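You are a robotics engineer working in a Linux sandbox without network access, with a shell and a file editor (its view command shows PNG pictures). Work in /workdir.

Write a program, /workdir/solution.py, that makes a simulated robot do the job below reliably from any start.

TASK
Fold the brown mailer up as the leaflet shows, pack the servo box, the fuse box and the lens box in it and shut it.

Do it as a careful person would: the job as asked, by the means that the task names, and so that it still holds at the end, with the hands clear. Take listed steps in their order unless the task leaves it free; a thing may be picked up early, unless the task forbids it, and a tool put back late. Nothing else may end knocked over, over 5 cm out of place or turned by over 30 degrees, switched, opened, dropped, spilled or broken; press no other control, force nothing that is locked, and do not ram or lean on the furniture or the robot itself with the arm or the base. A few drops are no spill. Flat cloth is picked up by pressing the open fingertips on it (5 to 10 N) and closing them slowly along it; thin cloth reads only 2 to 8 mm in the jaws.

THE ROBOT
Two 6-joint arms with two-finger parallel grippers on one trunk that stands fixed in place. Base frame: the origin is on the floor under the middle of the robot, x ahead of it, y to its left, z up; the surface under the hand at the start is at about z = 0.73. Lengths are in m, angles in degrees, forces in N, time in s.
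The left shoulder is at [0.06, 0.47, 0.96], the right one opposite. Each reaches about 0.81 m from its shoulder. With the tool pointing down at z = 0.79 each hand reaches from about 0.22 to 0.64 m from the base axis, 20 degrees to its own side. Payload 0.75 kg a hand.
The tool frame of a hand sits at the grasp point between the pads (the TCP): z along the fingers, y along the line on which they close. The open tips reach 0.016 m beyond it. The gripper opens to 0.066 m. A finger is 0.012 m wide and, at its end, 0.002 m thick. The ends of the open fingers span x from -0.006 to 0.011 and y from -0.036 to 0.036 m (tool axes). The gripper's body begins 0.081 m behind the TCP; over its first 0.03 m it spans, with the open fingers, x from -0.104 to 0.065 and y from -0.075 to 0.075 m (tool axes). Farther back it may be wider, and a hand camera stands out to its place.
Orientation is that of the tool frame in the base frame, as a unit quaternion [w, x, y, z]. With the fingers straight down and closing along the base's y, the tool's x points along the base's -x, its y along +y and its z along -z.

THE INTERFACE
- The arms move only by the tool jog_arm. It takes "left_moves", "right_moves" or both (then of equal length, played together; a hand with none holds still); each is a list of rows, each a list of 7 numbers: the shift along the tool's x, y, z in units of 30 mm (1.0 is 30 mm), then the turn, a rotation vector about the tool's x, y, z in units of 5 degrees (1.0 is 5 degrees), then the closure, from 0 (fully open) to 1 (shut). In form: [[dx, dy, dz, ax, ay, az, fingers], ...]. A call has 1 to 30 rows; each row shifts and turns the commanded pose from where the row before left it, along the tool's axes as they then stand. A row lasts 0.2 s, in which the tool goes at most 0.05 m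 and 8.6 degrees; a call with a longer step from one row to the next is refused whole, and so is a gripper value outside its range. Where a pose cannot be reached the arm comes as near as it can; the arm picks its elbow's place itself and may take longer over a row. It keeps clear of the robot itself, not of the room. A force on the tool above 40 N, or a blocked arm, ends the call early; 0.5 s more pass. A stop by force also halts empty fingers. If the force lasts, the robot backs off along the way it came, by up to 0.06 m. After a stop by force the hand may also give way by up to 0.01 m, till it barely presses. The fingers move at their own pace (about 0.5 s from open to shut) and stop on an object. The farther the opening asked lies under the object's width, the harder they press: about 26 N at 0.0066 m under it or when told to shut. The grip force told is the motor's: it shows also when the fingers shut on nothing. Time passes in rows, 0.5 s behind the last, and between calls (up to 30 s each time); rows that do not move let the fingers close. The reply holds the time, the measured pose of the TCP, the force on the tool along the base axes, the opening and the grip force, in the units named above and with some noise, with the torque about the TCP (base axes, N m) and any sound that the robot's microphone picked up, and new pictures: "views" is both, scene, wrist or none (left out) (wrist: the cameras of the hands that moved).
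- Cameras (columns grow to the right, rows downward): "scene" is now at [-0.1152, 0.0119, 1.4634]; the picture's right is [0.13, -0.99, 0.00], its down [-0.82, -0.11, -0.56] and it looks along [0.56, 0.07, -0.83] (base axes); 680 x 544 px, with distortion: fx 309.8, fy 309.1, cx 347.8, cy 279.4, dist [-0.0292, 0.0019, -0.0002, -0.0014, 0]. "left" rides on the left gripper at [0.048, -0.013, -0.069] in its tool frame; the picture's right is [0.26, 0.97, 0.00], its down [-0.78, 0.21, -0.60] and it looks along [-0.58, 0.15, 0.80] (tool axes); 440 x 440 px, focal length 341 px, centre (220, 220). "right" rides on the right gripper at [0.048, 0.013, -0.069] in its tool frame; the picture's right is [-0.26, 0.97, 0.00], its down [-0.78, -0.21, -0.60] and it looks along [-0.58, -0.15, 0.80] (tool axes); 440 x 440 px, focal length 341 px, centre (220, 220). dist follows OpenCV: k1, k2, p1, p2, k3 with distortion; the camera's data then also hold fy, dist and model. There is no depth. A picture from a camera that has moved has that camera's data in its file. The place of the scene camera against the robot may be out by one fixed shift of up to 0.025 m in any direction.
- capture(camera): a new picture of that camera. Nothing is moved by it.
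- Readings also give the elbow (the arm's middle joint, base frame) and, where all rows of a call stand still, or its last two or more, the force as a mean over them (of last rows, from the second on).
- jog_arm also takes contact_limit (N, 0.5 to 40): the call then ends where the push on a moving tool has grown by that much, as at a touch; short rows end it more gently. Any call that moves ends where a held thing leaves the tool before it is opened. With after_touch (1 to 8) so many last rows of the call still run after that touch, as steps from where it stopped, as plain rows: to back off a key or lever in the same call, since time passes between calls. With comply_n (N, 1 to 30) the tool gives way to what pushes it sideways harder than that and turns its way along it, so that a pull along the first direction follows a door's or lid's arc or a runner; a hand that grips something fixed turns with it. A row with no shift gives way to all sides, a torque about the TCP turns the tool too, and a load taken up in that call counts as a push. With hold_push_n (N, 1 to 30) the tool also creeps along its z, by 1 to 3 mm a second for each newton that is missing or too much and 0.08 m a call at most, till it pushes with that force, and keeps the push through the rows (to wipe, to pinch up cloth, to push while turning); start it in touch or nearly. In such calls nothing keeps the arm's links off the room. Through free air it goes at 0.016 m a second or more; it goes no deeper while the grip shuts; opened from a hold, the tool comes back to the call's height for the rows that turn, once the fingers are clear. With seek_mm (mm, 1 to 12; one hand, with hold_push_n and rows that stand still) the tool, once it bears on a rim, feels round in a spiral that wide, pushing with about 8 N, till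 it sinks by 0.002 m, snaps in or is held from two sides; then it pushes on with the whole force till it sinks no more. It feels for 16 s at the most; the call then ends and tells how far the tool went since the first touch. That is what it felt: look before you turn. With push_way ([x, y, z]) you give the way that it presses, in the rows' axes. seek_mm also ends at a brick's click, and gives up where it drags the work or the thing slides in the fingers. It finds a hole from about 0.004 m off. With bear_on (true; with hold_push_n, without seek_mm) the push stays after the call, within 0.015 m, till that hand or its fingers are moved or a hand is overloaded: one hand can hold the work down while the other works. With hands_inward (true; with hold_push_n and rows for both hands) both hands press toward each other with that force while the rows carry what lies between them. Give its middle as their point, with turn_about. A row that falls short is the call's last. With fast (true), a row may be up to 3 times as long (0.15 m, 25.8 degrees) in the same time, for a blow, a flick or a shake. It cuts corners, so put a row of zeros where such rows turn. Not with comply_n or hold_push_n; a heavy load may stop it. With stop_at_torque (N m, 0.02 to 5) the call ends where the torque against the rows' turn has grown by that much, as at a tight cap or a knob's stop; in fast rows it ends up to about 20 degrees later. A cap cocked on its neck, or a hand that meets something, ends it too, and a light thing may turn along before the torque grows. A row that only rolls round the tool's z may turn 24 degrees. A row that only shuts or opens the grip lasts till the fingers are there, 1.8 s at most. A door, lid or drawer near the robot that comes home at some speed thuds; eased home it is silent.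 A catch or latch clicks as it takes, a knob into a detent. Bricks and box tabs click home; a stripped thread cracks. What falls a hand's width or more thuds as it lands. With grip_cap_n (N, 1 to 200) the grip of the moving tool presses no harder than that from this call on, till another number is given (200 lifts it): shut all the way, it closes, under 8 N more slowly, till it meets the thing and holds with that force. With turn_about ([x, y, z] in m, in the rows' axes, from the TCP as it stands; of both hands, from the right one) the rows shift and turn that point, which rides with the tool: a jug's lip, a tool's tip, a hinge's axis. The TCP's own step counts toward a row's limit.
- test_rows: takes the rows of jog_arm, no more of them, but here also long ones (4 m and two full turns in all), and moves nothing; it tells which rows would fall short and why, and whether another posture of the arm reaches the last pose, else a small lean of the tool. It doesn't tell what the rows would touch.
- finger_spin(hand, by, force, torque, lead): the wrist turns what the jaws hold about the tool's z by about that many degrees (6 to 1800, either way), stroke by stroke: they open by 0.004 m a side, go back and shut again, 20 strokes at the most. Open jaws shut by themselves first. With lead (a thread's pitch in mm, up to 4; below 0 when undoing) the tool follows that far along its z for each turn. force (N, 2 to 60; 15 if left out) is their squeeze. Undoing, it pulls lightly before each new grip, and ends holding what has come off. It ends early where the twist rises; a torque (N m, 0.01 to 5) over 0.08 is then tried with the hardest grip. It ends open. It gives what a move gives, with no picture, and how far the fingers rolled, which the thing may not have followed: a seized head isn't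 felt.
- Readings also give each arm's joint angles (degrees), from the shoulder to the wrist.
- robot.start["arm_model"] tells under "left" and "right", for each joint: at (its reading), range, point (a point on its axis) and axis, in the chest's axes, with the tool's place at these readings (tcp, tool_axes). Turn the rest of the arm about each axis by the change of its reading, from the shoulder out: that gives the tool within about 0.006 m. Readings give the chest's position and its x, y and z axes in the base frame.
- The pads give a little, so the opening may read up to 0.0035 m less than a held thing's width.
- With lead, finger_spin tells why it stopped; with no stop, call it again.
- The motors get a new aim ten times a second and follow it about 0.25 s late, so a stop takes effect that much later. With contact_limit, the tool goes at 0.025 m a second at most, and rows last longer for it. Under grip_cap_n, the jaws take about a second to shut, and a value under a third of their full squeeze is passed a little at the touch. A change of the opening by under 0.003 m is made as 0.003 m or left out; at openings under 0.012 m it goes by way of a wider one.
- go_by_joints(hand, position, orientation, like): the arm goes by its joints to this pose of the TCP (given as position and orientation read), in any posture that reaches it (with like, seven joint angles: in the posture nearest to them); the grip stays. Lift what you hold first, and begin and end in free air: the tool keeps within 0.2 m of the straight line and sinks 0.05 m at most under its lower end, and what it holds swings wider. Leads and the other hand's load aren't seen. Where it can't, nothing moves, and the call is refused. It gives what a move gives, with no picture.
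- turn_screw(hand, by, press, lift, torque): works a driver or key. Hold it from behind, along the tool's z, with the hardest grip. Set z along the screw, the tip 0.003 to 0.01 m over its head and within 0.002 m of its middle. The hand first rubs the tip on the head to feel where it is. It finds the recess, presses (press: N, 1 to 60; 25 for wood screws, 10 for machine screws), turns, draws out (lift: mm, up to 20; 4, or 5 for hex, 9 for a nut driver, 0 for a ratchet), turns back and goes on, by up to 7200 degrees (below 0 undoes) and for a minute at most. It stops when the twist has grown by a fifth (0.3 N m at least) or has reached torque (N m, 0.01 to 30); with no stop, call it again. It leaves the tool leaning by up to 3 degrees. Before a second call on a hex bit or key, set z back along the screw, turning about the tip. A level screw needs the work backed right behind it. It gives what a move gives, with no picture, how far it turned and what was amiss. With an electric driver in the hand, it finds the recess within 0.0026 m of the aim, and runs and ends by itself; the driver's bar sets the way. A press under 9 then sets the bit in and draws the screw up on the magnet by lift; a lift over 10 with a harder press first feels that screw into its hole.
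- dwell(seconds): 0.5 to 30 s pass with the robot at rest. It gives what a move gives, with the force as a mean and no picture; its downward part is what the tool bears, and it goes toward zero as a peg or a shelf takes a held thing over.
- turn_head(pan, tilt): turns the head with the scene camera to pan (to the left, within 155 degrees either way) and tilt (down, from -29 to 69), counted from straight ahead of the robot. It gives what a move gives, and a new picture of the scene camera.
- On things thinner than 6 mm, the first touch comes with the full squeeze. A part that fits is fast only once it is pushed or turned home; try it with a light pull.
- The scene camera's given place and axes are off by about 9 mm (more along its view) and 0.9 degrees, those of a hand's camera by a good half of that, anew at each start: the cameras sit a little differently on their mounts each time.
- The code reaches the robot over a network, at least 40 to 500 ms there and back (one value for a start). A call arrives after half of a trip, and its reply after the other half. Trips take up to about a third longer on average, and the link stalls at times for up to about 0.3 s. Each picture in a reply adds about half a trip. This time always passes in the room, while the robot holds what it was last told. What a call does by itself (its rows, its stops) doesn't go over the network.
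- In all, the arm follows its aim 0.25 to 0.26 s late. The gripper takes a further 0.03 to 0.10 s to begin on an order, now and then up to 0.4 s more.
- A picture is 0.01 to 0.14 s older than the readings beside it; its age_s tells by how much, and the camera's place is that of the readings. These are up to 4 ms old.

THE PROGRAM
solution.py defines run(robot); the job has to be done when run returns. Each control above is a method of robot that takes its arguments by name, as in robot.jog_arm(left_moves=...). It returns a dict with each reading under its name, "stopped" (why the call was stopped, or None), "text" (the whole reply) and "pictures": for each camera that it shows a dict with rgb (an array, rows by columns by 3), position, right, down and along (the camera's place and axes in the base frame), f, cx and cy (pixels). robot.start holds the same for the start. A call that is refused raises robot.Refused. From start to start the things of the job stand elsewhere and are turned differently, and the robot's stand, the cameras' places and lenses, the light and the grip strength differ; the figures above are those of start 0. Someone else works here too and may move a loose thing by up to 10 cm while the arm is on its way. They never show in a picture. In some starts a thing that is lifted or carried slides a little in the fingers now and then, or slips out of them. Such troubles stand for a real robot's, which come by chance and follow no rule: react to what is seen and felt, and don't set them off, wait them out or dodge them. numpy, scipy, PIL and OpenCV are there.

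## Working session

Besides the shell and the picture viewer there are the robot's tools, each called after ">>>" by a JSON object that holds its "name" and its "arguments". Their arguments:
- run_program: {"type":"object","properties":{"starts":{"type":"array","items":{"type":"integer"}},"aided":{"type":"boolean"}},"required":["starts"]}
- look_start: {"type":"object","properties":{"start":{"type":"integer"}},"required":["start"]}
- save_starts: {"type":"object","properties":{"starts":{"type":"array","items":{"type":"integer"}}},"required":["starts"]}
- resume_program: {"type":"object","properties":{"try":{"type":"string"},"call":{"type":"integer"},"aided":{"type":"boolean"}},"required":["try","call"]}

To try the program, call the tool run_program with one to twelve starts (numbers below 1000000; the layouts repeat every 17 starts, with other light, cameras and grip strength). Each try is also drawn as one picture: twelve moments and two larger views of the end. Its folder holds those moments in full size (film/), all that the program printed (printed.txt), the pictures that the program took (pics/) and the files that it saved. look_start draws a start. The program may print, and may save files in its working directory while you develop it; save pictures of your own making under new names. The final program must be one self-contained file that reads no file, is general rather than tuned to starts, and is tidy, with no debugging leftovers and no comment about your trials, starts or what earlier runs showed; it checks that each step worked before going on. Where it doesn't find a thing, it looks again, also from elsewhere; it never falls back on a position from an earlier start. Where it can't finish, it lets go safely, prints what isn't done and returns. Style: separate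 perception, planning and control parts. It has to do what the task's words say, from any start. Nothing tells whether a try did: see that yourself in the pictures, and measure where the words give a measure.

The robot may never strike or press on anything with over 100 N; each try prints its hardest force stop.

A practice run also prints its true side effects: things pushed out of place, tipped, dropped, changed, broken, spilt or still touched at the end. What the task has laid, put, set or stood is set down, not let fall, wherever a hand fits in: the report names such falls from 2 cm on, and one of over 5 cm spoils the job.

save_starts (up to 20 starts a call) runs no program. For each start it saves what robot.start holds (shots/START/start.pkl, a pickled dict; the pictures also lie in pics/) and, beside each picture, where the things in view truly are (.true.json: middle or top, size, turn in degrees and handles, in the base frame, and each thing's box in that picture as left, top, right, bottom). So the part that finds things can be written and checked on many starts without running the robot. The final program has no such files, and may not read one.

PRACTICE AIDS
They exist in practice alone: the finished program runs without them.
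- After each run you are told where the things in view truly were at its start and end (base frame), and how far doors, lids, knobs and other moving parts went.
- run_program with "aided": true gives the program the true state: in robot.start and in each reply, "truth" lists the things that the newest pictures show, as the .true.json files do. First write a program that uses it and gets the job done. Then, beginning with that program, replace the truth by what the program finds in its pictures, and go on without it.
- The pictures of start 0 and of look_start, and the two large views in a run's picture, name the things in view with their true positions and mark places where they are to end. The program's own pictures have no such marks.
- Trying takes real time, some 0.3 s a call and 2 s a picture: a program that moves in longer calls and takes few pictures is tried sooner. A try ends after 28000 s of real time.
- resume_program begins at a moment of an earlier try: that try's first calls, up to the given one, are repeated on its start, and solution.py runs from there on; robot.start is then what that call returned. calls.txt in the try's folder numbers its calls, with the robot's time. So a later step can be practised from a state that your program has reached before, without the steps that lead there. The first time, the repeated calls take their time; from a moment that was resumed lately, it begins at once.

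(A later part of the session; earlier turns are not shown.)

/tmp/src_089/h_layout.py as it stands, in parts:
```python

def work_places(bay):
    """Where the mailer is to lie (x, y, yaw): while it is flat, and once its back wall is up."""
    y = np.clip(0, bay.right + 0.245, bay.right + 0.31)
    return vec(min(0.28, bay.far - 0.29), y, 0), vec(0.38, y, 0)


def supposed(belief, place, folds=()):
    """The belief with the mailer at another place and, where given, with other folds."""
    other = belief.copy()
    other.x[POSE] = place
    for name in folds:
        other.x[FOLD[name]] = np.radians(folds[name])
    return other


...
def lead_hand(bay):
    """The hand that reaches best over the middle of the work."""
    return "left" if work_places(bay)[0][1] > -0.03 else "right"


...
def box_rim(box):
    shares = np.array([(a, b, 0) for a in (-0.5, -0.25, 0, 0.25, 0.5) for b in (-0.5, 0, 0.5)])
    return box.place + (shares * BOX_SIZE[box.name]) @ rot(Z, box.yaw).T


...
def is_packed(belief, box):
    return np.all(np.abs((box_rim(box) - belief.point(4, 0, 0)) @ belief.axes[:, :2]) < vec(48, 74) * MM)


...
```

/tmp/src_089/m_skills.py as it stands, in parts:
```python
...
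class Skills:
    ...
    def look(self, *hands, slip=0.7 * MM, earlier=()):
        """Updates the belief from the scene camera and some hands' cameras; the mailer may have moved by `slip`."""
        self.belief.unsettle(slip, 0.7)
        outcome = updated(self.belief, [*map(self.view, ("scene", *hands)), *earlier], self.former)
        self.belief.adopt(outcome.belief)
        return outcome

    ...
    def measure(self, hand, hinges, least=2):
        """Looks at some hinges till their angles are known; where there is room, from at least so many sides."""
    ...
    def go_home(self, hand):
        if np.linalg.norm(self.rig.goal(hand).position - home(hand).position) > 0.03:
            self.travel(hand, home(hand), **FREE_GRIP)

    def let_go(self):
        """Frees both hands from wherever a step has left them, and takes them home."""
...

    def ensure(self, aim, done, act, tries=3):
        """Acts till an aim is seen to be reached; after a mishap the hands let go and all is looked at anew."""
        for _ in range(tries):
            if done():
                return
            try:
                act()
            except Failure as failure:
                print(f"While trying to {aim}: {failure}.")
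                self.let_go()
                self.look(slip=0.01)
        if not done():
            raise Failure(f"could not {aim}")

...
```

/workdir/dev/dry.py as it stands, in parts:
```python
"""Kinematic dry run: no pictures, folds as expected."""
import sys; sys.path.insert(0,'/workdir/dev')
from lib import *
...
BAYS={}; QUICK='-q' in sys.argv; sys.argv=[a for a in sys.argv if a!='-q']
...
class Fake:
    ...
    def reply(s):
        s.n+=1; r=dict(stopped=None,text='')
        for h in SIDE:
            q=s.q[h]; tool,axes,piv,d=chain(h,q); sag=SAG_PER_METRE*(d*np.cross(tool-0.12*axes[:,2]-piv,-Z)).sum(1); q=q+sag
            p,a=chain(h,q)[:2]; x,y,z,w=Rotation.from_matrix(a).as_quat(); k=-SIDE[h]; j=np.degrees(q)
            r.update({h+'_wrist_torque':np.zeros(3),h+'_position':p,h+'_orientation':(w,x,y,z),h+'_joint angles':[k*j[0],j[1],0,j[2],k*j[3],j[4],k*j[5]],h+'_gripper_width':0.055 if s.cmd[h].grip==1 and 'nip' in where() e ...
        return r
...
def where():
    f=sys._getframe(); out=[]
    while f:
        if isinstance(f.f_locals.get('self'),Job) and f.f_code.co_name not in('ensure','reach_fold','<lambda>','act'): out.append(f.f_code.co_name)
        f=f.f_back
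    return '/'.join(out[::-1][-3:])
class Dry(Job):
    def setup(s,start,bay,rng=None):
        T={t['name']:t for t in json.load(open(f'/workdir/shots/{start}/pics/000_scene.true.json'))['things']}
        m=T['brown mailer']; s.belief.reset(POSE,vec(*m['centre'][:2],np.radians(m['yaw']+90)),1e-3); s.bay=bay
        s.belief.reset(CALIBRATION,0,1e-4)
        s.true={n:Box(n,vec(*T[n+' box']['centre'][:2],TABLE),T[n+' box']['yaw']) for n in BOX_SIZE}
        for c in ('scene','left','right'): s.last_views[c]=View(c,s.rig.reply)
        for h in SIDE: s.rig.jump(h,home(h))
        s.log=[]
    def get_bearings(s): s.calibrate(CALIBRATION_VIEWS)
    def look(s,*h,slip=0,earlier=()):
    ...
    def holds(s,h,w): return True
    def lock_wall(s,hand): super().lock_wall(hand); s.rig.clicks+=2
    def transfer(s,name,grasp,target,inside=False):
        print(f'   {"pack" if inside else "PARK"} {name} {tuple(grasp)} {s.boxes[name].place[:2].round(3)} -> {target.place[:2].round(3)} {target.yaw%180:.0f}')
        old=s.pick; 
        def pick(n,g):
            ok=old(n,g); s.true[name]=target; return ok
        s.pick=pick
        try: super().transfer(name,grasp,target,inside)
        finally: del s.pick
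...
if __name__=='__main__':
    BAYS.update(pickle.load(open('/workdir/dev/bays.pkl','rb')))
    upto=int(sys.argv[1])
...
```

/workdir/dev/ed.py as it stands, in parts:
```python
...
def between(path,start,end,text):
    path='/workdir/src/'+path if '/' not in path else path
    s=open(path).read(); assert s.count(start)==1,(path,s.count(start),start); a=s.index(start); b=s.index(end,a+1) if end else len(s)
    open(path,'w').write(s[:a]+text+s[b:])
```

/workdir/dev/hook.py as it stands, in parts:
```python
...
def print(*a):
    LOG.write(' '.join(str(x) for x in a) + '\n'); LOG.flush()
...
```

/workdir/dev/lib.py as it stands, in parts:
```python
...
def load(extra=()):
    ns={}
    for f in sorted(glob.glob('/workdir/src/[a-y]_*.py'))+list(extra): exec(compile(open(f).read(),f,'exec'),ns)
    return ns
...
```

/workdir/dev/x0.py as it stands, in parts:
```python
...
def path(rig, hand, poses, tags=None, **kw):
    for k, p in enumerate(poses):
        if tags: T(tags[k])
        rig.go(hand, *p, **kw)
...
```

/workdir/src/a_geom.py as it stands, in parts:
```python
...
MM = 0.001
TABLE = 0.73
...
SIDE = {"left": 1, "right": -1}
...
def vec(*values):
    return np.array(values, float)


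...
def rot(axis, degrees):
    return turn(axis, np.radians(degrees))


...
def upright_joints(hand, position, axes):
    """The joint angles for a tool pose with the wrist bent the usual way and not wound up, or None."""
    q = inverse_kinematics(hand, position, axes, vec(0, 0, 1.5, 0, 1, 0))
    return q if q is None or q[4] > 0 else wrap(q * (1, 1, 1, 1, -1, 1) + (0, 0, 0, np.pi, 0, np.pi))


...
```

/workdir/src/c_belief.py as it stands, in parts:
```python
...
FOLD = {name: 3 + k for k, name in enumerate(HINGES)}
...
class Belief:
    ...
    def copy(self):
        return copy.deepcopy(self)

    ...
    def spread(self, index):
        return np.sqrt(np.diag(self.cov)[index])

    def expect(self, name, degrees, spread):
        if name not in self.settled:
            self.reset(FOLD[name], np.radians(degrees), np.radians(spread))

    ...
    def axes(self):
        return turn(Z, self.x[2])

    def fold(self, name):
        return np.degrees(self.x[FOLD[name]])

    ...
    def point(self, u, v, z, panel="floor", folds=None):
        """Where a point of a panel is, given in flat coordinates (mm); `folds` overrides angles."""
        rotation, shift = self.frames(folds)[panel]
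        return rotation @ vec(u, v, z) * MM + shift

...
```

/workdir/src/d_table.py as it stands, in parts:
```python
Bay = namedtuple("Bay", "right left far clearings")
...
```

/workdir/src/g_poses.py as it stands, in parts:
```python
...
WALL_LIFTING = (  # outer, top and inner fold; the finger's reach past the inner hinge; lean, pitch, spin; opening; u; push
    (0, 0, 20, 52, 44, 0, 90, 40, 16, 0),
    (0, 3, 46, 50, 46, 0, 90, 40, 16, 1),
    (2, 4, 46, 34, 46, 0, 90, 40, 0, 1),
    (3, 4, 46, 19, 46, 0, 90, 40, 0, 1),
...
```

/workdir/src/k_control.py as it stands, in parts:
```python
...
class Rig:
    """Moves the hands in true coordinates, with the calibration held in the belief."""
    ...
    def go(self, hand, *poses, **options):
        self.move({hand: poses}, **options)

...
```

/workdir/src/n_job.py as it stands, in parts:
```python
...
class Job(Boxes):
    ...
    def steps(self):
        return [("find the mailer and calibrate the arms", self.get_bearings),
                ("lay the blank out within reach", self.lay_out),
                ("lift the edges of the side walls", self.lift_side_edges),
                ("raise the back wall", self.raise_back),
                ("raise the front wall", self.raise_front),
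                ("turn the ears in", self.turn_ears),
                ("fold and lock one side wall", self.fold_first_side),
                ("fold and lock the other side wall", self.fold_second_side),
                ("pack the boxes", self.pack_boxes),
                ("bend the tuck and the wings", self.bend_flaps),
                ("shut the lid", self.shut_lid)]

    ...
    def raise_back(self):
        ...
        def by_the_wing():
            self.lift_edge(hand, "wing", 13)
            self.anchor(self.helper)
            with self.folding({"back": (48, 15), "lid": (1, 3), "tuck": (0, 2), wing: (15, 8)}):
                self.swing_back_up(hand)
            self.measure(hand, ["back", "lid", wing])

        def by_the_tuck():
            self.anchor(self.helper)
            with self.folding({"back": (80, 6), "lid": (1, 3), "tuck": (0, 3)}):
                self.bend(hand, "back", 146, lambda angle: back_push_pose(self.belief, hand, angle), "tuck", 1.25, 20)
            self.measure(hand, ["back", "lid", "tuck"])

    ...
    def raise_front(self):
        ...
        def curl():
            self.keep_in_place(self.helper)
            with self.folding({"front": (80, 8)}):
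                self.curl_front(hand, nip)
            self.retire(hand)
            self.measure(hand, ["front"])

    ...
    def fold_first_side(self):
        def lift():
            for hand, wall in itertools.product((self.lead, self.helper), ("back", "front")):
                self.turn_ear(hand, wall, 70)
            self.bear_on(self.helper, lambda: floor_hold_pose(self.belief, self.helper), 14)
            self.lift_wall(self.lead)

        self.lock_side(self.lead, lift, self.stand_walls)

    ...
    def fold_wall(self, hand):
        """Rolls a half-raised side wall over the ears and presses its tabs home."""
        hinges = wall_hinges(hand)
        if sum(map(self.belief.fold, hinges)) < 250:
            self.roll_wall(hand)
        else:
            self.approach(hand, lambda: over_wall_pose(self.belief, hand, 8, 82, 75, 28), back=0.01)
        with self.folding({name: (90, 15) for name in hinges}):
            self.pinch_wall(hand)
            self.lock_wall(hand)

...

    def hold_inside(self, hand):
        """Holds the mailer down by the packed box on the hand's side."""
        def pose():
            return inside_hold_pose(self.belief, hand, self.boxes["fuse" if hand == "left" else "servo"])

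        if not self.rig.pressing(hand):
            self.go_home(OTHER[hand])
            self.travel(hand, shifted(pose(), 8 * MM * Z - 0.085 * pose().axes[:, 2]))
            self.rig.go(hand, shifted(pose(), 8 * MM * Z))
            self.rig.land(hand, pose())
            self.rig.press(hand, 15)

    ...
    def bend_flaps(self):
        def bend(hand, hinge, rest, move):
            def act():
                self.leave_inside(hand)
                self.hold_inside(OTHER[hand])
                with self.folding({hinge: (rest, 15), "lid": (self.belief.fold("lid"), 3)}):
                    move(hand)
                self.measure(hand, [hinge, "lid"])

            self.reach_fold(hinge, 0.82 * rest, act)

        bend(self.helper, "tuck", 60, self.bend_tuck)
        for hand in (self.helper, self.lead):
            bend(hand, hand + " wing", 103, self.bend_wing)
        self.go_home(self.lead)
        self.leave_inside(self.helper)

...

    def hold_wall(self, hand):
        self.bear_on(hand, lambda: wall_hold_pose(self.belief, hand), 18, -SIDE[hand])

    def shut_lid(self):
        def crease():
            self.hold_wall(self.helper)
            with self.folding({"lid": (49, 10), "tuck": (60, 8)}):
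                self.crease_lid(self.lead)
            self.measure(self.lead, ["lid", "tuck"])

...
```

```bash
cd /workdir; cat src/f_plan.py; sed -n 60,171p src/a_geom.py
```

```text
# ----------------------------------------------------------------------------
# Planning
# ----------------------------------------------------------------------------

def attitude(hand, lean, pitch=0, spin=0):
    """Tool axes in the mailer's frame, from fingers down and closing along v.

    The hand leans toward its own side and pitches toward the lid; a spin of 90 degrees
    turns its camera toward its own side.
    """
    s = SIDE[hand]
    return rot(Y, pitch) @ rot(X, -s * lean) @ rot(Z, -s * spin) @ DOWN


def home(hand):
    """Where a hand waits, out of the scene camera's way."""
    return Pose(vec(0.27, SIDE[hand] * 0.40, 0.96), DOWN, 0.0)


def above(pose, back=0.06):
    return shifted(pose, -back * pose.axes[:, 2] + Z * 0.02)


def swung(pose, pivot, axis, degrees):
    rotation = rot(axis, degrees)
    return Pose(pivot + rotation @ (pose.position - pivot), rotation @ pose.axes, pose.grip)


def off_table(pose, height=4 * MM):
    return shifted(pose, Z * max(0, TABLE + height - finger_cloud(pose)[:, 2].min()))


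def between_keys(keys, at):
    """A row between those of a table of key values; `at` counts rows."""
    return [np.interp(at, range(len(keys)), column) for column in np.transpose(keys)]


def finger_cloud(pose, finger=0):
    plus, minus = both_fingers(FINGER_POINTS, FULL_OPENING * (1 - pose.grip))
    return pose.position + {1: plus, -1: minus, 0: np.vstack([plus, minus])}[finger] @ pose.axes.T


def body_cloud(pose):
    return pose.position + BODY_POINTS @ pose.axes.T


def distance_map(outline):
    """Distance (m) from an outline on a millimetre grid, with the grid's corner."""
    corner = outline[:, :2].min(0) - 40 * MM
    cells = (outline[:, 1::-1] - corner[::-1]) / MM
    outside = np.ones(tuple(np.ceil(cells.max(0)[::-1]).astype(int) + 41), np.uint8)
    cv2.fillPoly(outside, [np.round(cells).astype(np.int32)], 0)
    return cv2.distanceTransform(outside, cv2.DIST_L2, 5) * MM, corner


PANEL_DISTANCE = {name: distance_map(panel.outline) for name, panel in PANELS.items()}


def beside_panel(name, flat):
    """How far points in flat coordinates lie beside a panel's outline (40 mm at most)."""
    distance, corner = PANEL_DISTANCE[name]
    cells = np.clip(np.round((flat[:, :2] - corner) / MM).astype(int), 0, np.array(distance.shape) - 1)
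    return distance[cells[:, 0], cells[:, 1]]


def panel_gap(frames, name, points):
    flat = (points - frames[name][1]) @ frames[name][0]
    return np.hypot(beside_panel(name, flat), flat[:, 2] - CARD / 2).min() - CARD / 2


JOINT_RANGE = np.radians([(-170, 170), (-100, 68), (22, 160), (-165, 165), (8, 122), (-170, 170)])
CLEARANCE = 14 * MM
LEAFLET_SLOPE = 0.2


def reachable_joints(hand, pose):
    q = upright_joints(hand, pose.position, pose.axes)
    return q if q is not None and np.all((q > JOINT_RANGE[:, 0]) & (q < JOINT_RANGE[:, 1])) else None


def arm_cloud(hand, joints, grip):
    """Points on the fingers, the hand and the forearm."""
    position, axes, pivots, directions = chain(hand, joints)
    pose = Pose(position, axes, grip)
    ring = 35 * MM * np.array([directions[2], -directions[2], *(s * np.cross(*directions[2:4]) for s in (1, -1))])
    forearm = (np.linspace(pivots[2], pivots[3], 16)[:, None] + ring).reshape(-1, 3)
    return np.vstack([finger_cloud(pose)[::4], body_cloud(pose), forearm])


def box_cloud(box):
    length, width, height = BOX_SIZE[box.name] / MM
    corners = box_corners((-length / 2, -width / 2, 0), (length / 2, width / 2, height))
    return box.place + surface_points(corners, 5 * MM) @ rot(Z, box.yaw).T


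def room_gap(bay, points):
    """How far points stay from the robot's plate, the leaflets and the things in the next bay.

    The bay's clearings are places where a box was seen, so that nothing else stands there.
    """
    x, y, height = (points - Z * TABLE).T

    def corner(beside, over):
        return np.hypot(np.maximum(beside, 0), np.maximum(over, 0)).min()

    to_leaflet, to_line = bay.far + LEAFLET_SLOPE * height - x, bay.left - y
    for place in bay.clearings:
        to_line[np.hypot(x - place[0], y - place[1]) < 0.08] = 0.1
    return min(corner(x - PLATE_FRONT, height + TABLE - PLATE_TOP) - 8 * MM, to_leaflet.min(),
               corner(to_leaflet - 0.06, to_line + 0.01),
               corner(to_line + 0.035, height - 0.075), corner(to_line + 0.13, height - 0.11))


def panel_outlines(frames):
    return {name: PANELS[name].outline @ rotation.T + shift for name, (rotation, shift) in frames.items()}


class Obstacles:
    """What a hand keeps clear of: the mailer, the bay's bounds, and `others`, points on boxes and the other arm.

    `load` holds points on what the hand carries, in the tool's frame.
    """

    def __init__(self, hand, frames, bay, others, load=()):
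        self.hand, self.frames, self.bay = hand, frames, bay
        self.raised = [name for name, outline in panel_outlines(frames).items() if outline[:, 2].max() > TABLE + 6 * MM]
        self.others, self.load = cKDTree(np.reshape(others, (-1, 3))), np.reshape(load, (-1, 3))

    def gap(self, joints, grip, table=True):
        position, axes = chain(self.hand, joints)[:2]
        points = np.vstack([arm_cloud(self.hand, joints, grip), position + self.load @ axes.T])
        return min(points[:, 2].min() - TABLE - CARD if table else np.inf, room_gap(self.bay, points),
                   self.others.query(points[::2], distance_upper_bound=0.06)[0].min(),
                   *(panel_gap(self.frames, name, points) for name in self.raised))

    def room_at(self, pose, table=True):
        """The gap at a pose; below zero where the arm cannot reach it."""
        joints = reachable_joints(self.hand, pose)
        return -1.0 if joints is None else self.gap(joints, pose.grip, table)


def joint_line(start, end, step=np.radians(6)):
    return np.linspace(start, end, 2 + int(np.abs(end - start).max() / step))[1:]


def waypoints(belief, hand):
    """Places beside, before and over the mailer through which a hand may travel."""
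    places = ((-10, 230, 190), (-60, 230, 120), (-50, 130, 130), (-40, 40, 130), (-60, 330, 200), (100, 260, 200),
              (130, 260, 90))
    return [belief.point(u, SIDE[hand] * v, z) for u, v, z in places] + [home(hand).position]


def plan_route(obstacles, start, goal, places):
    """Poses that lead from one pose to another through free air, by way of some of the given places."""
    hand = obstacles.hand
    ends = [upright_joints(hand, pose.position, pose.axes) for pose in (start, goal)]
    if ends[0] is None or ends[1] is None:
        raise NoWay(f"the {hand} arm cannot reach {np.round(goal.position, 3)}")
    stops = [shifted(pose, Z * lift) for pose in (start, goal) for lift in (0.025, 0.06, 0.12)]
    stops += [shifted(pose, -0.04 * pose.axes[:, 2]) for pose in (start, goal)]
    stops += [Pose(place, axes, goal.grip) for place in places for axes in (start.axes, goal.axes, DOWN)]
    nodes = ends + [q for q in (reachable_joints(hand, stop) for stop in stops) if q is not None]
    grip = min(start.grip, goal.grip)
    gaps = [min(obstacles.gap(q, grip), 1.5 * CLEARANCE) for q in nodes]
    places = [chain(hand, q)[0] for q in nodes]

    def cost(a, b):
        return 0.05 + np.linalg.norm(places[a] - places[b]) + 0.08 * np.abs(nodes[a] - nodes[b]).max()

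    def free(a, b):
        line = joint_line(nodes[a], nodes[b], np.radians(2))
        slack = 0.5 * MM * np.arange(len(line)) - MM
        needed = np.minimum(CLEARANCE, np.minimum(gaps[a] + slack, gaps[b] + slack[::-1]))
        return all(obstacles.gap(q, grip) >= need for q, need in zip(line[:-1], needed))

    queue, done = [(0.0, 0.0, [0])], {k for k in range(2, len(nodes)) if gaps[k] < CLEARANCE}
    while queue:
        _, spent, route = heapq.heappop(queue)
        last = route[-1]
        if last in done or (len(route) > 1 and not free(route[-2], last)):
            continue
        if last == 1:
            return [Pose(*chain(hand, q)[:2], goal.grip)
                    for a, b in zip(route, route[1:]) for q in joint_line(nodes[a], nodes[b])]
        done.add(last)
        for k in set(range(len(nodes))) - done:
            heapq.heappush(queue, (spent + cost(last, k) + cost(k, 1), spent + cost(last, k), route + [k]))
    raise NoWay(f"no free way for the {hand} hand")


CALIBRATION_VIEWS = (  # lean, pitch, spin, the point looked at (u, v), distance
    (15, 20, 0, (120, 30), 0.3), (35, 0, -20, (130, 60), 0.2), (5, 0, 40, (40, 70), 0.26),
    (0, 0, 90, (60, 40), 0.3), (5, -15, 150, (30, 100), 0.24), (0, -20, 100, (140, 90), 0.18))
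WORKING_VIEWS = (
    (25, 0, -90, (60, 60), 0.22), (50, 0, 0, (40, 90), 0.18), (45, 0, 90, (40, 130), 0.17),
    (5, -24, 180, (20, 70), 0.17))


def line_of_sight(hand):
    """Where a hand's camera looks, in the tool's frame."""
    return vec(-0.58, 0.15 * SIDE[hand], 0.80)


def camera_pose(hand, target, distance, axes):
    """The pose from which a hand's camera looks straight at a target."""
    return Pose(target - axes @ (vec(48, -13 * SIDE[hand], -69) * MM + distance * line_of_sight(hand)), axes, 0.0)


def vantage_near(obstacles, target, distance, lean, pitch, spin, room=0.04):
    """A free pose for looking at a target, with an attitude as near as may be to the given one, or None."""
    changes = sorted(itertools.product(range(-20, 50, 10), range(-30, 31, 10)), key=lambda change: np.hypot(*change))
    poses = (camera_pose(obstacles.hand, target, distance, attitude(obstacles.hand, lean + a, pitch + b, spin))
             for a, b in changes)
    return next((pose for pose in poses if obstacles.room_at(pose) > room), None)


def best_vantages(belief, obstacles, view, hinges, earlier):
    """Free poses for the camera of `view`, first those that would tell most about some hinges and the mailer's place.

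    They see the hinges from other sides than the `earlier` views did.
    """
    hand = view.name
    target = np.mean([belief.point(*PANELS[name].outline.mean(0) / MM, name) for name in hinges], 0)
    sights = [unit(target - belief.camera(other).position) for other in earlier]
    weights = np.zeros(len(belief.x))
    weights[POSE], weights[[FOLD[name] for name in hinges]] = (10, 10, 1), 1
    rated = []
    for *angles, distance in itertools.product((0, 25, 50), (-25, 0, 25), (-90, 0, 90, 170), (0.17, 0.26)):
        pose = camera_pose(hand, target, distance, belief.axes @ attitude(hand, *angles))
        if all(sight @ pose.axes @ line_of_sight(hand) < 0.85 for sight in sights) and obstacles.room_at(pose) > 0.03:
            joints = reachable_joints(hand, pose) - belief.x[ZEROS[hand]]
            imagined = view.imagined({**view.joints, hand: joints}, {**view.opening, hand: FULL_OPENING})
            effort = 1 + 0.08 * np.abs(joints - view.joints[hand]).max()
            rated.append((effort * spreads_after(belief, imagined) @ weights, pose))
    return [pose for _, pose in sorted(rated, key=lambda item: item[0])]


def wrap(angle, period=2 * np.pi):
    return (angle + period / 2) % period - period / 2


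SHOULDER = {"left": vec(0.06, 0.47, 0.96), "right": vec(0.06, -0.47, 0.96)}
UPPER_ARM, UPPER_ARM_SKEW = np.hypot(0.05955, 0.3), np.arctan2(0.05955, 0.3)
FOREARM, WRIST_TO_TCP = 0.3, 0.1997
FLANGE = np.array([[0, 0, 1.0], [0, 1, 0], [-1, 0, 0]])


def chain(hand, q):
    """Tool position, tool axes, and a point and the axis of each joint."""
    shoulder, waist = SHOULDER[hand], turn(Z, q[0])
    elbow = shoulder + waist @ turn(Y, q[1] + UPPER_ARM_SKEW) @ (UPPER_ARM * Z)
    forearm = waist @ turn(Y, q[1] + q[2] - np.pi / 2)
    wrist = elbow + FOREARM * forearm[:, 0]
    rolled = forearm @ turn(X, q[3])
    axes = rolled @ turn(Y, q[4]) @ turn(X, q[5]) @ FLANGE
    points = np.array([shoulder, shoulder, elbow, wrist, wrist, wrist])
    directions = np.array([Z, waist[:, 1], waist[:, 1], forearm[:, 0], rolled[:, 1], axes[:, 2]])
    return wrist + WRIST_TO_TCP * axes[:, 2], axes, points, directions


def inverse_kinematics(hand, position, axes, near):
    """The joint angles nearest to `near` that give this tool pose, or None."""
    d = position - WRIST_TO_TCP * axes[:, 2] - SHOULDER[hand]
    cosine = (d @ d - UPPER_ARM ** 2 - FOREARM ** 2) / (2 * UPPER_ARM * FOREARM)
    if abs(cosine) > 1:
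        return None
    bend, waist = np.arccos(cosine), np.arctan2(d[1], d[0])
    shoulder = (np.arctan2(np.hypot(d[0], d[1]), d[2]) - UPPER_ARM_SKEW
                - np.arctan2(FOREARM * np.sin(bend), UPPER_ARM + FOREARM * cosine))
    elbow = bend + UPPER_ARM_SKEW
    m = (turn(Z, waist) @ turn(Y, shoulder + elbow - np.pi / 2)).T @ axes @ FLANGE.T
    roll, pitch, spin = np.arctan2(m[1, 0], -m[2, 0]), np.arccos(np.clip(m[0, 0], -1, 1)), np.arctan2(m[0, 1], m[0, 2])
    options = [near + wrap(vec(waist, shoulder, elbow, *wrist) - near)
               for wrist in ((roll, pitch, spin), (roll + np.pi, -pitch, spin + np.pi))]
    return min(options, key=lambda q: np.abs(q - near).sum())


def upright_joints(hand, position, axes):
    """The joint angles for a tool pose with the wrist bent the usual way and not wound up, or None."""
    q = inverse_kinematics(hand, position, axes, vec(0, 0, 1.5, 0, 1, 0))
    return q if q is None or q[4] > 0 else wrap(q * (1, 1, 1, 1, -1, 1) + (0, 0, 0, np.pi, 0, np.pi))


def read_pose(reply, hand):
    w, x, y, z = reply[hand + "_orientation"]
    return vec(*reply[hand + "_position"]), Rotation.from_quat([x, y, z, w]).as_matrix()


def read_joints(reply, hand):
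    """Joint angles as the motors read them, refined by the finer reading of the tool's pose."""
    j, s = np.radians(reply[hand + "_joint angles"]), -SIDE[hand]
    coarse = vec(s * j[0], j[1], j[3], s * j[4], j[5], s * j[6])
    fine = inverse_kinematics(hand, *read_pose(reply, hand), coarse)
    return coarse if fine is None else fine


def joint_readings(hand, joints):
    """The seven angles that the robot reads for some joint angles."""
    q, s = np.degrees(joints).tolist(), -SIDE[hand]
    return [s * q[0], q[1], 0.0, q[2], s * q[3], q[4], s * q[5]]


def box_corners(low, high):
    return np.array([(x, y, z) for x in (low[0], high[0]) for y in (low[1], high[1]) for z in (low[2], high[2])]) * MM


def surface_points(corners, spacing):
    """Points spread over the convex hull of some corners."""
    points = []
    for a, b, c in corners[ConvexHull(corners).simplices]:
        n = int(np.ceil(max(np.linalg.norm(d) for d in (b - a, c - a, c - b)) / spacing))
        points += [a + (b - a) * i / n + (c - a) * j / n for i in range(n + 1) for j in range(n + 1 - i)]
    points = np.vstack([corners, points])
    return points[np.union1d(np.unique(np.round(points / spacing), axis=0, return_index=True)[1], range(len(corners)))]


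# The hand, as convex solids in the tool frame. A finger's y counts from the inner face of its tip.
TIP = vec(1.5, 0, 17) * MM
FULL_OPENING = 0.066
FINGER = np.vstack([box_corners((x0, y0, z), (x1, y1, z))[::2] for z, x0, x1, y0, y1 in (
    (17, -4, 7.5, 0, 1.5), (-33, -19, 23, 5, 25), (-52, -26, 32, 7, 28), (-72, -17, 20, 8, 28))])
HAND_BODY = [box_corners((-20, -75, -95), (22, 75, -71)), box_corners((-42, -22, -130), (32, 22, -92)),
             box_corners((-36, -36, -215), (36, 36, -130)), box_corners((-104, -24, -134), (-42, 24, -92)),
             box_corners((43, -25, -89), (65, 25, -68))]
FINGER_POINTS = surface_points(FINGER, 3 * MM)
BODY_POINTS = np.vstack([surface_points(part, 8 * MM) for part in HAND_BODY])


def both_fingers(points, opening):
    return [(points + Y * opening / 2) * (1, s, 1) for s in (1, -1)]


Pose = namedtuple("Pose", "position axes grip")


def grip_for(millimetres):
    """The closure that leaves the jaws this far open."""
    return float(np.clip(1 - millimetres * MM / FULL_OPENING, 0, 1))


def at_tip(point, axes, grip=1.0, finger=0):
    """The pose that puts a fingertip at a point; finger is +1 or -1 along the tool's y, 0 for between."""
    return Pose(point - axes @ (TIP + Y * finger * FULL_OPENING / 2 * (1 - grip)), axes, grip)


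def shifted(pose, by):
    return pose._replace(position=pose.position + by)
```

```bash
cd /workdir; export OMP_NUM_THREADS=1; sed -i 's/JOINT_RANGE/JOINT_ENDS/g' src/k_control.py
(python3 dev/dry.py -q 99 0 12 2>&1 | cut -c1-170 | head -30) & (python3 dev/dry.py -q 99 7 11 2>&1 | cut -c1-170 | head -30); wait
cat > dev/reach.py <<'X'
"""Records the working poses of a dry run in the mailer's frame, and shows the joint margins for other mailer places."""
import sys; sys.argv.append('-q'); sys.path.insert(0,'/workdir/dev')
from dry import *
import dry
dry.BAYS.update(pickle.load(open('/workdir/dev/bays.pkl','rb')))
REC={}
_move=Rig.move
def move(self,paths,*a,**k):
    w=where().split('/')
    if not {'travel','tow','calibrate','transfer','pick','let_go','measure','go_home'}&set(w):
        f=sys._getframe(); names=[]
        while f:
            if isinstance(f.f_locals.get('self'),Job): names.append(f.f_code.co_name)
            f=f.f_back
        if not {'tow','calibrate','transfer','let_go','measure','go_home'}&set(names):
            key=next((n for n in names if n in('nip','anchor','swing_back_up','by_the_tuck','curl_front','turn_ear','stand_walls','lift_wall','roll_wall','pinch_wall','lock_wall','clamp','hold_inside','bend_tuck','bend_wing','hold_wall','crease_lid','tuck_in','bear_on')if n!='bear_on' or names[names.index(n)+1]=='lift'),'?')
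            b=self.belief
            for h,p in paths.items():
                for pose in p: REC.setdefault((STEP[0],key,h),[]).append((b.axes.T@(pose.position-b.origin),b.axes.T@pose.axes))
    return _move(self,paths,*a,**k)
Rig.move=move
STEP=[0]
r=Fake(4); j=Dry(r); j.setup(4,Bay(*dry.BAYS[4],[]))
for STEP[0],(name,step) in enumerate(j.steps()): step()
pickle.dump(REC,open('/tmp/rec.pkl','wb'))
X
python3 dev/reach.py | cut -c1-150 | tail -5
cat > dev/reach2.py <<'X'
import sys; sys.path.insert(0,'/workdir/dev')
from lib import *
REC=pickle.load(open('/tmp/rec.pkl','rb'))
def margin(h,poses,x,y,yaw):
    A=rot(Z,yaw); worst=(99,'')
    for p,a in poses[::max(1,len(poses)//12)]+poses[-1:]:
        q=upright_joints(h,vec(x,y,TABLE)+A@p,A@a)
        if q is None: return (-99,'R')
        q=np.degrees(q); lo,hi=np.degrees(JOINT_ENDS); lo=lo.copy(); lo[2]=22; lo[4]=5
        m=np.minimum(q-lo,hi-q); worst=min(worst,(m.min(),str(m.argmin()+1)))
    return worst
ys=[-90,-68,-45,-20,0,20,45,68,90]
yaw=float(sys.argv[1]); dx=float(sys.argv[2])/1000
print(' '*28,''.join(f'{y:7d}' for y in ys))
for (step,key,h),poses in REC.items():
    x=(0.28 if step<=3 else 0.38)+dx
    row=[margin(h,poses,x,y/1000,yaw) for y in ys]
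    if min(m for m,_ in row)<10: print(f'{step:2d} {key:16s} {h:6s}  ',''.join(f'{"--":>7s}' if m==-99 else f'{m:5.0f}j{j}' if m<10 else '      .' for m,j in row))
X
python3 dev/reach2.py 0 0
```

```text
start 7 [-0.378  0.252  0.655] right
   PARK servo ('right', 0, 0) [ 0.503 -0.252] -> [ 0.525 -0.246] 90
   pack servo ('right', 0, 18) [ 0.525 -0.246] -> [ 0.386 -0.1  ] 0
   pack fuse ('left', 1, 26) [0.31  0.279] -> [ 0.406 -0.043] 90
   pack lens ('left', 1, 0) [0.314 0.212] -> [ 0.361 -0.043] 90
  calls 505 sim 1179s cpu 25s
start 11 [-0.178  0.452  0.605] left
   PARK servo ('right', 0, 0) [ 0.326 -0.127] -> [ 0.488 -0.146] 0
   pack servo ('right', 2, 18) [ 0.488 -0.146] -> [0.386 0.035] 0
   pack fuse ('left', 1, 26) [0.284 0.432] -> [0.406 0.092] 90
   pack lens ('left', 1, 0) [0.463 0.411] -> [0.361 0.092] 90
  calls 507 sim 1182s cpu 31s
start 0 [-0.228  0.402  0.655] left
   PARK servo ('right', 0, -12) [ 0.516 -0.097] -> [ 0.538 -0.108] 90
   PARK fuse ('left', 0, 0) [0.496 0.279] -> [0.5   0.292] 0
   pack servo ('right', 2, 18) [ 0.538 -0.108] -> [ 0.386 -0.015] 0
   pack fuse ('left', 3, 26) [0.5   0.292] -> [0.406 0.042] 90
   pack lens ('left', 1, 0) [0.447 0.362] -> [0.361 0.042] 90
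  calls 519 sim 1204s cpu 29s
start 12 [-0.328  0.302  0.605] left
   PARK lens ('left', 0, -24) [0.391 0.171] -> [0.475 0.179] 0
   pack servo ('right', 0, 18) [ 0.477 -0.236] -> [ 0.386 -0.05 ] 0
   pack fuse ('left', 3, 26) [0.238 0.276] -> [0.406 0.007] 90
   pack lens ('left', 1, 0) [0.475 0.179] -> [0.361 0.007] 90
  calls 508 sim 1179s cpu 34s
   PARK servo ('right', 0, 0) [ 0.438 -0.231] -> [ 0.475 -0.234] 90
   pack servo ('right', 0, 18) [ 0.475 -0.234] -> [ 0.386 -0.032] 0
   pack fuse ('left', 3, 26) [0.296 0.344] -> [0.406 0.025] 90
   pack lens ('left', 1, 0) [0.403 0.298] -> [0.361 0.025] 90
                                 -90    -68    -45    -20      0     20     45     68     90
 2 nip              right          .      .      .      .      .      .      .    9j2    4j2
 2 nip              left         4j2    9j2      .      .      .      .      .      .      .
 3 nip              left          --     --  -13j2    1j2    6j2      .      .      .      .
 4 nip              left          --     --     --    1j2    7j2      .      .      .      .
 4 curl_front       left         3j2      .      .      .      .      .      .      .      .
 5 turn_ear         left         9j5      .      .      .      .      .      .      .      .
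 5 turn_ear         right          .      .      .      .      .      .      .      .    9j5
 9 hold_inside      left         0j2    8j2      .      .      .      .      .      .      .
 9 ?                left         1j2    8j2      .      .      .      .      .      .      .
 9 hold_inside      right          .      .      .      .      .      .      .      .    5j2
 9 ?                right          .      .      .      .      .      .      .      .    5j2
10 crease_lid       left         2j3      .      .      .      .      .      .      .      .
10 tuck_in          left          --     --     --    8j3      .      .      .      .      .
```

```bash
cd /workdir; export OMP_NUM_THREADS=1; for a in "8 0" "-8 0" "0 15" "0 -15"; do echo "yaw dx $a"; python3 dev/reach2.py $a | cut -c1-29,51-100 | grep -v '^ *[0-9]* [a-z_?]* *[a-z]* *\. *\. *\. *\. *\. *\.$'; done
```

```text
yaw dx 8 0
                                 -20      0     20     45     68     90
 2 nip              right          .      .      .      .    9j2    3j2
 3 nip              left         4j2    9j2      .      .      .      .
 4 nip              left         2j2    7j2      .      .      .    9j5
 5 turn_ear         left         8j4      .      .      .      .      .
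 6 lift_wall        left           .      .      .      .      .   10j6
 6 roll_wall        left           .   10j5    9j5    9j5    9j5    9j5
 9 hold_inside      right          .      .      .      .      .    8j2
 9 ?                right          .      .      .      .      .    8j2
yaw dx -8 0
                                 -20      0     20     45     68     90
 2 nip              right          .      .      .      .   10j2    5j2
 3 nip              left        -2j2    4j2    8j2      .      .      .
 3 anchor           right          .      .      .      .    9j5    8j5
 4 nip              left        -0j2    5j2    8j2      .      .      .
 5 turn_ear         right          .      .    8j4    5j4    1j4   -4j4
 6 roll_wall        left           .      .      .      .   10j6    5j6
 7 roll_wall        right        9j5   10j5      .      .      .      .
 9 bend_tuck        right          .      .      .      .      .    9j4
 9 hold_inside      right          .      .      .      .    7j2    0j2
 9 ?                right          .      .      .      .    8j2    1j2
10 tuck_in          left         4j3      .      .      .      .      .
yaw dx 0 15
                                 -20      0     20     45     68     90
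 2 nip              right          .      .      .      .    8j2    2j2
 3 nip              left        -2j2    4j2    8j2      .      .      .
 4 nip              left        -4j2    4j2    8j2      .      .      .
 5 turn_ear         right          .      .      .      .      .    9j5
 9 hold_inside      right          .      .      .      .    9j2    3j2
 9 ?                right          .      .      .      .    9j2    3j2
10 tuck_in          left          --      .      .      .      .      .
yaw dx 0 -15
                                 -20      0     20     45     68     90
 2 nip              right          .      .      .      .      .    6j2
 3 nip              left         4j2    8j2      .      .      .      .
 4 nip              left         4j2    9j2      .      .      .      .
 6 roll_wall        left           .      .      .      .      .    9j6
 9 hold_inside      right          .      .      .      .      .    6j2
 9 ?                right          .      .      .      .      .    7j2
```

```bash
cd /workdir; for r in 0 1 4 6 8 9 11 12 13 15; do echo -n "$r: "; grep -E '^(== .*STEP|RESULT)' runs/090_start$r/log.txt | sed -n '5,13p' | grep -oE 'M[-0-9]+,[-0-9]+,[-0-9]+' | tr '\n' ' '; echo; done; for r in 0 1 8 12 13; do grep -E '^(While|RESULT)' runs/090_start$r/log.txt | cut -c1-150 | head -8; echo; done
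```

```text
0: M284,15,2 M393,12,-2 M393,13,-2 M393,7,-1 M416,19,4 
1: M278,-12,2 M378,-21,0 M377,-22,-1 M376,-37,0 M377,-33,0 M377,-33,0 
4: M275,8,3 M379,0,-1 M379,-1,-1 M382,-14,0 M382,-11,1 M382,-11,1 M381,-12,0 M382,-14,-1 
6: M273,0,2 M380,-7,-2 M378,-6,-2 M380,-15,0 M381,-16,0 M381,-16,0 M380,-16,0 M380,-16,-1 
8: M255,31,1 M383,13,0 M383,15,0 M364,37,11 
9: M276,-6,3 M378,-2,-1 M378,-4,-1 M379,-14,0 M379,-10,1 M379,-10,1 M378,-11,1 M381,-11,0 
11: M275,77,0 M387,66,-2 M387,65,-2 M387,62,-1 M389,62,0 M389,62,0 M388,61,-1 M390,59,-1 
12: M277,11,3 M378,-21,0 M378,-21,0 M381,-34,3 M381,-32,3 M381,-32,3 M381,-32,3 M388,-40,5 
13: M275,-21,3 M384,-22,-2 M384,-22,-2 M385,-35,0 M388,-29,3 M388,-29,3 M387,-30,3 M400,-19,4 
15: M254,23,1 M373,17,-1 M371,16,-1 M373,9,0 M376,10,0 M376,10,0 M376,10,0 M377,9,-1 
While trying to lock the right wall: go_by_joints was refused (it found no way there; nothing moved).
While trying to lock the right wall: a move was cut short (stopped in row 19 (right hand): the force on the tool passed its limit at 40 N (the reading
While trying to lock the right wall: a move was cut short (stopped in row 17 (right hand): the force on the tool passed its limit at 40 N (the reading
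While trying to lock the right wall: a move was cut short (stopped in row 5 (right hand): the force on the tool passed its limit at 40 N (the readings
While trying to lock the right wall: a move was cut short (stopped in row 5 (right hand): the force on the tool passed its limit at 40 N (the readings
RESULT STOPPED in fold and lock the other side wall: could not lock the right wall t=1724 cpu=213 M416,19,4 lo=90 lt=86 li=94 rt=66 ri=14

While trying to pack the fuse box: no free place for the fuse box.
While trying to pack the fuse box: no free place for the fuse box.
While trying to pack the fuse box: no free place for the fuse box.
While trying to pack the fuse box: no free place for the fuse box.
While trying to pack the fuse box: no free place for the fuse box.
RESULT STOPPED in pack the boxes: could not pack the fuse box t=1441 cpu=413 M377,-33,0 f=89 rfe=90 ro=90 rt=84 ri=96

While trying to lock the left wall: the front and back walls do not stand upright.
While trying to lock the left wall: a move was cut short (out of reach).
While trying to lock the left wall: a move was cut short (out of reach).
While trying to lock the left wall: a move was cut short (out of reach).
While trying to lock the left wall: a move was cut short (out of reach).
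RESULT STOPPED in fold and lock one side wall: could not lock the left wall t=1247 cpu=194 M364,37,11 f=82 b=78 lfe=96 lbe=86 lo=35 li=21 ri=24

While trying to lock the left wall: the front and back walls do not stand upright.
While trying to fold the lid part: the left arm cannot reach [ 0.4 -0.1  0.9].
While trying to fold the lid part: the left arm cannot reach [ 0.4 -0.1  0.9].
While trying to fold the lid part: the left arm cannot reach [ 0.4 -0.1  0.9].
RESULT STOPPED in shut the lid: could not fold the lid part t=1937 cpu=270 M388,-40,5 t=50 rw=103 ro=90 rt=93 ri=86

While trying to fold the lid part: the left arm cannot reach [ 0.4 -0.1  0.9].
While trying to fold the lid part: the left arm cannot reach [ 0.4 -0.1  0.9].
While trying to fold the lid part: the left arm cannot reach [ 0.4 -0.   0.9].
RESULT STOPPED in shut the lid: could not fold the lid part t=1855 cpu=285 M400,-19,4 rw=102 ro=90 rt=92 ri=87
```

```bash
cd /workdir; for r in 8 12 4 9; do echo "--- $r"; grep -E 'stand_walls' runs/090_start$r/log.txt | grep -vE 'travel|visit' | head -13 | sed -E 's/fold_first_side\///; s/lock_side\///; s/(lo|lt|li|ri|lw|rw)=[-0-9]+ ?//g' | cut -c1-170; done
```

```text
--- 8
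#434 LOOK stand_walls/approach right 1.4s dP1.3,0.2,0.5 ~3 
#435 stand_walls/approach r:0,-75,71 e-3,1,-2 F-5,-3,4 w63.0/0 | M384,5,1 f=69 b=64 rfe=97 rbe=86 
#436 stand_walls r:3,-76,65 e-2,1,0 F-4,-3,5 w63.0/0 | M384,5,1 f=69 b=64 rfe=96 rbe=86 
#437 stand_walls/press r:6,-79,63 e1,-2,-2 F1,2,10 w62.0/0 | M384,5,1 f=73 b=64 rfe=93 rbe=81 
#438 stand_walls/press r:9,-80,62 e3,-3,-3 F1,1,20 w61.7/0 | M384,5,1 f=76 b=62 rfe=92 rbe=79 
#439 stand_walls r:2,-79,52 e-1,-2,-2 F-7,-5,22 w22.4/0 | M384,6,2 f=78 b=91 rfe=93 rbe=79 
#442 LOOK stand_walls/measure left 1.8s dP1.3,-0.4,0.0 f=84~0(78)! FALSE rfe=97~1(93)! rbe=85~1(79)! FALSE 
#443 stand_walls r:3,-80,52 e-1,-2,-2 F1,1,11 w23.5/0 | M384,6,2,t1 f=81 b=87 lfe=97 rfe=92 rbe=77 
#446 LOOK stand_walls/measure left 1.2s dP1.3,-0.9,-0.0 f=84~0(81)! rfe=97~1(92)! FALSE rbe=84~1(77)! FALSE ~1(25)! 
#447 stand_walls r:4,-79,49 e-1,-2,-3 F1,1,13 w18.2/0 | M385,6,2 f=84 b=91 lfe=97 rfe=92 rbe=76 
#450 LOOK stand_walls/measure left 1.2s dP1.2,-0.3,0.2 ~4 ~4 rfe=99~2(92)! FALSE rbe=87~3(76)! FALSE ~1(25)! 
#451 stand_walls r:4,-80,48 e-1,-2,-2 F-1,-1,13 w18.3/0 | M385,6,2 f=85 b=89 lfe=97 rfe=93 rbe=77 !! right hand out of reach, approached as far as the arm can: row 4 (row
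#452 stand_walls/take_up_again | M385,6,2 f=85 b=89 lfe=97 rfe=93 rbe=77 
--- 12
#441 LOOK stand_walls/approach right 2.9s dP4.9,-1.8,0.1 ~3(22)! missed ['rw']
#442 stand_walls/approach r:-0,-75,73 e-3,-1,0 F-4,-2,4 w63.5/0 | M380,-30,1 f=69 b=64 rfe=96 rbe=89 
#443 stand_walls r:5,-74,66 e-1,-0,1 F-5,-1,4 w63.5/0 | M380,-30,1 f=69 b=64 rfe=96 rbe=89 
#444 stand_walls/press r:8,-77,64 e1,-2,-1 F1,1,10 w63.2/0 | M379,-31,1 f=73 b=63 rfe=94 rbe=84 
#445 stand_walls/press r:10,-78,63 e3,-4,-2 F3,2,18 w62.8/0 | M379,-31,1,t1 f=75 b=62 rfe=92 rbe=82 
#446 stand_walls r:3,-76,52 e-0,-2,-2 F-8,-2,23 w23.4/0 | M380,-31,2 f=76 b=92 rfe=96 rbe=84 
#450 LOOK stand_walls/measure left 1.7s dP4.7,-1.3,-0.1 
#464 LOOK stand_walls/approach right 1.8s dP6.7,-2.2,0.1 
#465 stand_walls/approach r:-4,-77,72 e0,-1,1 F-5,-3,3 w53.8/0 | M380,-31,3 f=70 b=80 lfe=98 rfe=96 rbe=87 
#466 stand_walls r:-4,-74,63 e0,-0,0 F-4,-3,3 w53.8/0 | M380,-31,3 f=70 b=80 lfe=98 rfe=96 rbe=87 
#467 stand_walls/press r:-3,-74,63 e1,-0,-0 F1,1,10 w52.9/0 | M380,-31,3 f=71 b=80 lfe=98 rfe=96 rbe=87 
#468 stand_walls/press r:-3,-75,62 e2,-1,-1 F0,-0,22 w52.0/0 | M380,-31,3 f=72 b=80 lfe=98 rfe=95 rbe=86 
#469 stand_walls r:-1,-74,54 e-1,0,-2 F-0,-1,21 w27.7/0 | M380,-31,3 f=87 b=91 lfe=98 rfe=97 rbe=89 
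--- 4
#421 LOOK stand_walls/approach right 1.4s dP5.9,-1.0,0.2 
#422 stand_walls/approach r:0,-77,75 e-1,-1,2 F-3,-4,4 w63.6/0 | M381,-10,0 f=68 b=64 rfe=96 rbe=86 
#423 stand_walls r:2,-75,67 e-2,0,2 F-5,-4,4 w63.6/0 | M381,-10,0 f=68 b=64 rfe=96 rbe=86 
#424 stand_walls/press r:3,-77,64 e-0,-2,-1 F2,0,9 w62.8/0 | M380,-10,0 f=70 b=64 rfe=95 rbe=86 
#425 stand_walls/press r:5,-78,63 e2,-3,-2 F2,1,18 w62.4/0 | M380,-10,0 f=73 b=63 rfe=93 rbe=84 
#426 stand_walls r:0,-77,52 e-1,-1,-2 F-7,-2,20 w20.2/0 | M380,-10,0 f=87 b=90 rfe=94 rbe=86 
#429 LOOK stand_walls/measure left 1.9s dP6.3,-0.6,-0.0 
--- 9
#505 LOOK stand_walls/approach right 1.4s dP4.4,-1.0,0.2 
#506 stand_walls/approach r:1,-74,72 e-1,1,-1 F-4,-4,4 w63.8/0 | M378,-11,0 f=69 b=64 rfe=97 rbe=88 
#507 stand_walls r:4,-75,66 e-0,1,1 F-5,-2,5 w63.8/0 | M378,-11,0 f=70 b=64 rfe=97 rbe=88 
#508 stand_walls/press r:6,-77,65 e2,-1,-0 F0,1,12 w63.1/0 | M378,-12,0 f=73 b=64 rfe=95 rbe=87 
#509 stand_walls/press r:8,-78,64 e4,-1,-1 F-2,-0,20 w62.7/0 | M378,-12,0 f=75 b=63 rfe=93 rbe=86 
#510 stand_walls r:2,-77,54 e1,0,-1 F-5,-1,20 w24.1/0 | M378,-12,0 f=85 b=88 rfe=93 rbe=88 
#513 LOOK stand_walls/measure left 3.7s dP5.3,0.9,-0.0 ~3(1)! ~3(24)! missed ['t']
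#514 stand_walls r:2,-78,51 e0,0,-1 F3,2,11 w19.7/0 | M378,-12,0 f=89 b=90 lfe=96 rfe=93 rbe=88 
#517 LOOK stand_walls/measure left 3.0s dP4.6,0.4,0.1 ~1(2)! ~3(24)! missed ['t']
```

```bash
cd /workdir; export OMP_NUM_THREADS=1; grep -n "def cast_rays" -A22 src/b_model.py; cat dev/E; dev/E <<'X'
between('h_layout.py','def work_places(bay):','def supposed(','''def work_places(bay):
    """Where the mailer is to lie (x, y, yaw): while it is flat, and once its back wall is up.

    That is a little to one side, since the hand on that side has to reach right across it.
    """
    y = np.clip(0.02 if bay.right > -0.3 else -0.02, bay.right + 0.245, bay.right + 0.31)
    return vec(min(0.28, bay.far - 0.29), y, 0), vec(0.38, y, 0)


def hand_for(y):
    return "left" if y > 0 else "right"


''')
sub('h_layout.py','''    return "left" if work_places(bay)[0][1] > -0.03 else "right"''','''    return hand_for(work_places(bay)[0][1])''')
sub('h_layout.py','''    return np.all(np.abs((box_rim(box) - belief.point(4, 0, 0)) @ belief.axes[:, :2]) < vec(48, 74) * MM)''',
'''    """Whether a box stands in the mailer, clear of where the tuck and the wings go."""
    return np.all(np.abs((box_rim(box) - belief.point(6, 0, 0)) @ belief.axes[:, :2]) < vec(52, 74) * MM)''')
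sub('g_poses.py','''    (0, 0, 20, 52, 44, 0, 90, 40, 16, 0),
    (0, 3, 46, 50, 46, 0, 90, 40, 16, 1),
    (2, 4, 46, 34, 46, 0, 90, 40, 0, 1),''','''    (0, 0, 20, 48, 44, 0, 90, 40, 16, 0),
    (0, 3, 46, 38, 46, 0, 90, 40, 16, 1),
    (2, 4, 46, 28, 46, 0, 90, 40, 0, 1),''')
sub('m_skills.py','''                self.let_go()
                self.look(slip=0.01)
        if not done():''','''                self.recover()
        if not done():''',
'''    def ensure(self, aim, done, act, tries=3):''','''    def recover(self):
        """Lets go after a mishap, and sees where the mailer is and how the folds stand that were being worked on."""
        self.let_go()
        doubtful = {name: (self.belief.fold(name), np.degrees(self.belief.spread(FOLD[name])))
                    for name in self.worked_on if name not in self.belief.settled}
        self.look(slip=0.01)
        for name, expectation in doubtful.items():
            self.belief.expect(name, *expectation)
        for hand in SIDE:
            hinges = [name for name in doubtful if self.nearest_hand(name) == hand]
            if hinges:
                with contextlib.suppress(Failure):
                    self.measure(hand, hinges)
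                self.go_home(hand)

    def nearest_hand(self, panel="floor"):
        return hand_for(self.belief.middle(panel)[1])

    def ensure(self, aim, done, act, tries=3):''')
X
```

```text
102:def cast_rays(frames, eye, targets):
103-    """What rays from an eye through targets meet first on the mailer.
104-
105-    Gives the range as a share of the target's (infinite for a miss) and the face's normal (zero on a cut rim).
106-    """
107-    nearest, normals = np.full(len(targets), np.inf), np.zeros((len(targets), 3))
108-    for name, (rotation, shift) in frames.items():
109-        outline = PANELS[name].outline
110-        start, rays = (eye - shift) @ rotation, (targets - eye) @ rotation + 1e-12
111-        enter, leave = np.sort((vec(0, CARD)[:, None] - start[2]) / rays[:, 2], 0)
112-        on_face = (enter > 0) & inside_outline(outline, start + enter[:, None] * rays)
113-        corners, sides = (outline - start)[:, None], (np.roll(outline, -1, 0) - outline)[:, None]
114-        across, along = (cross_z(corners, line) / cross_z(rays, sides) for line in (sides, rays))
115-        on_rim = (along >= 0) & (along <= 1) & (across > np.maximum(enter, 0)) & (across < leave)
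116-        share = np.where(on_face, enter, np.where(on_rim, across, np.inf).min(0))
117-        hits = share < nearest
118-        nearest[hits], normals[hits] = share[hits], np.outer(on_face[hits] * np.sign(start[2]), rotation[:, 2])
119-    return nearest, normals
#!/bin/bash
# E: run an edit script from stdin with ed helpers
cd /workdir/dev; (echo 'from ed import *'; cat) > /workdir/dev/_e.py; python3 _e.py; rm _e.py
```

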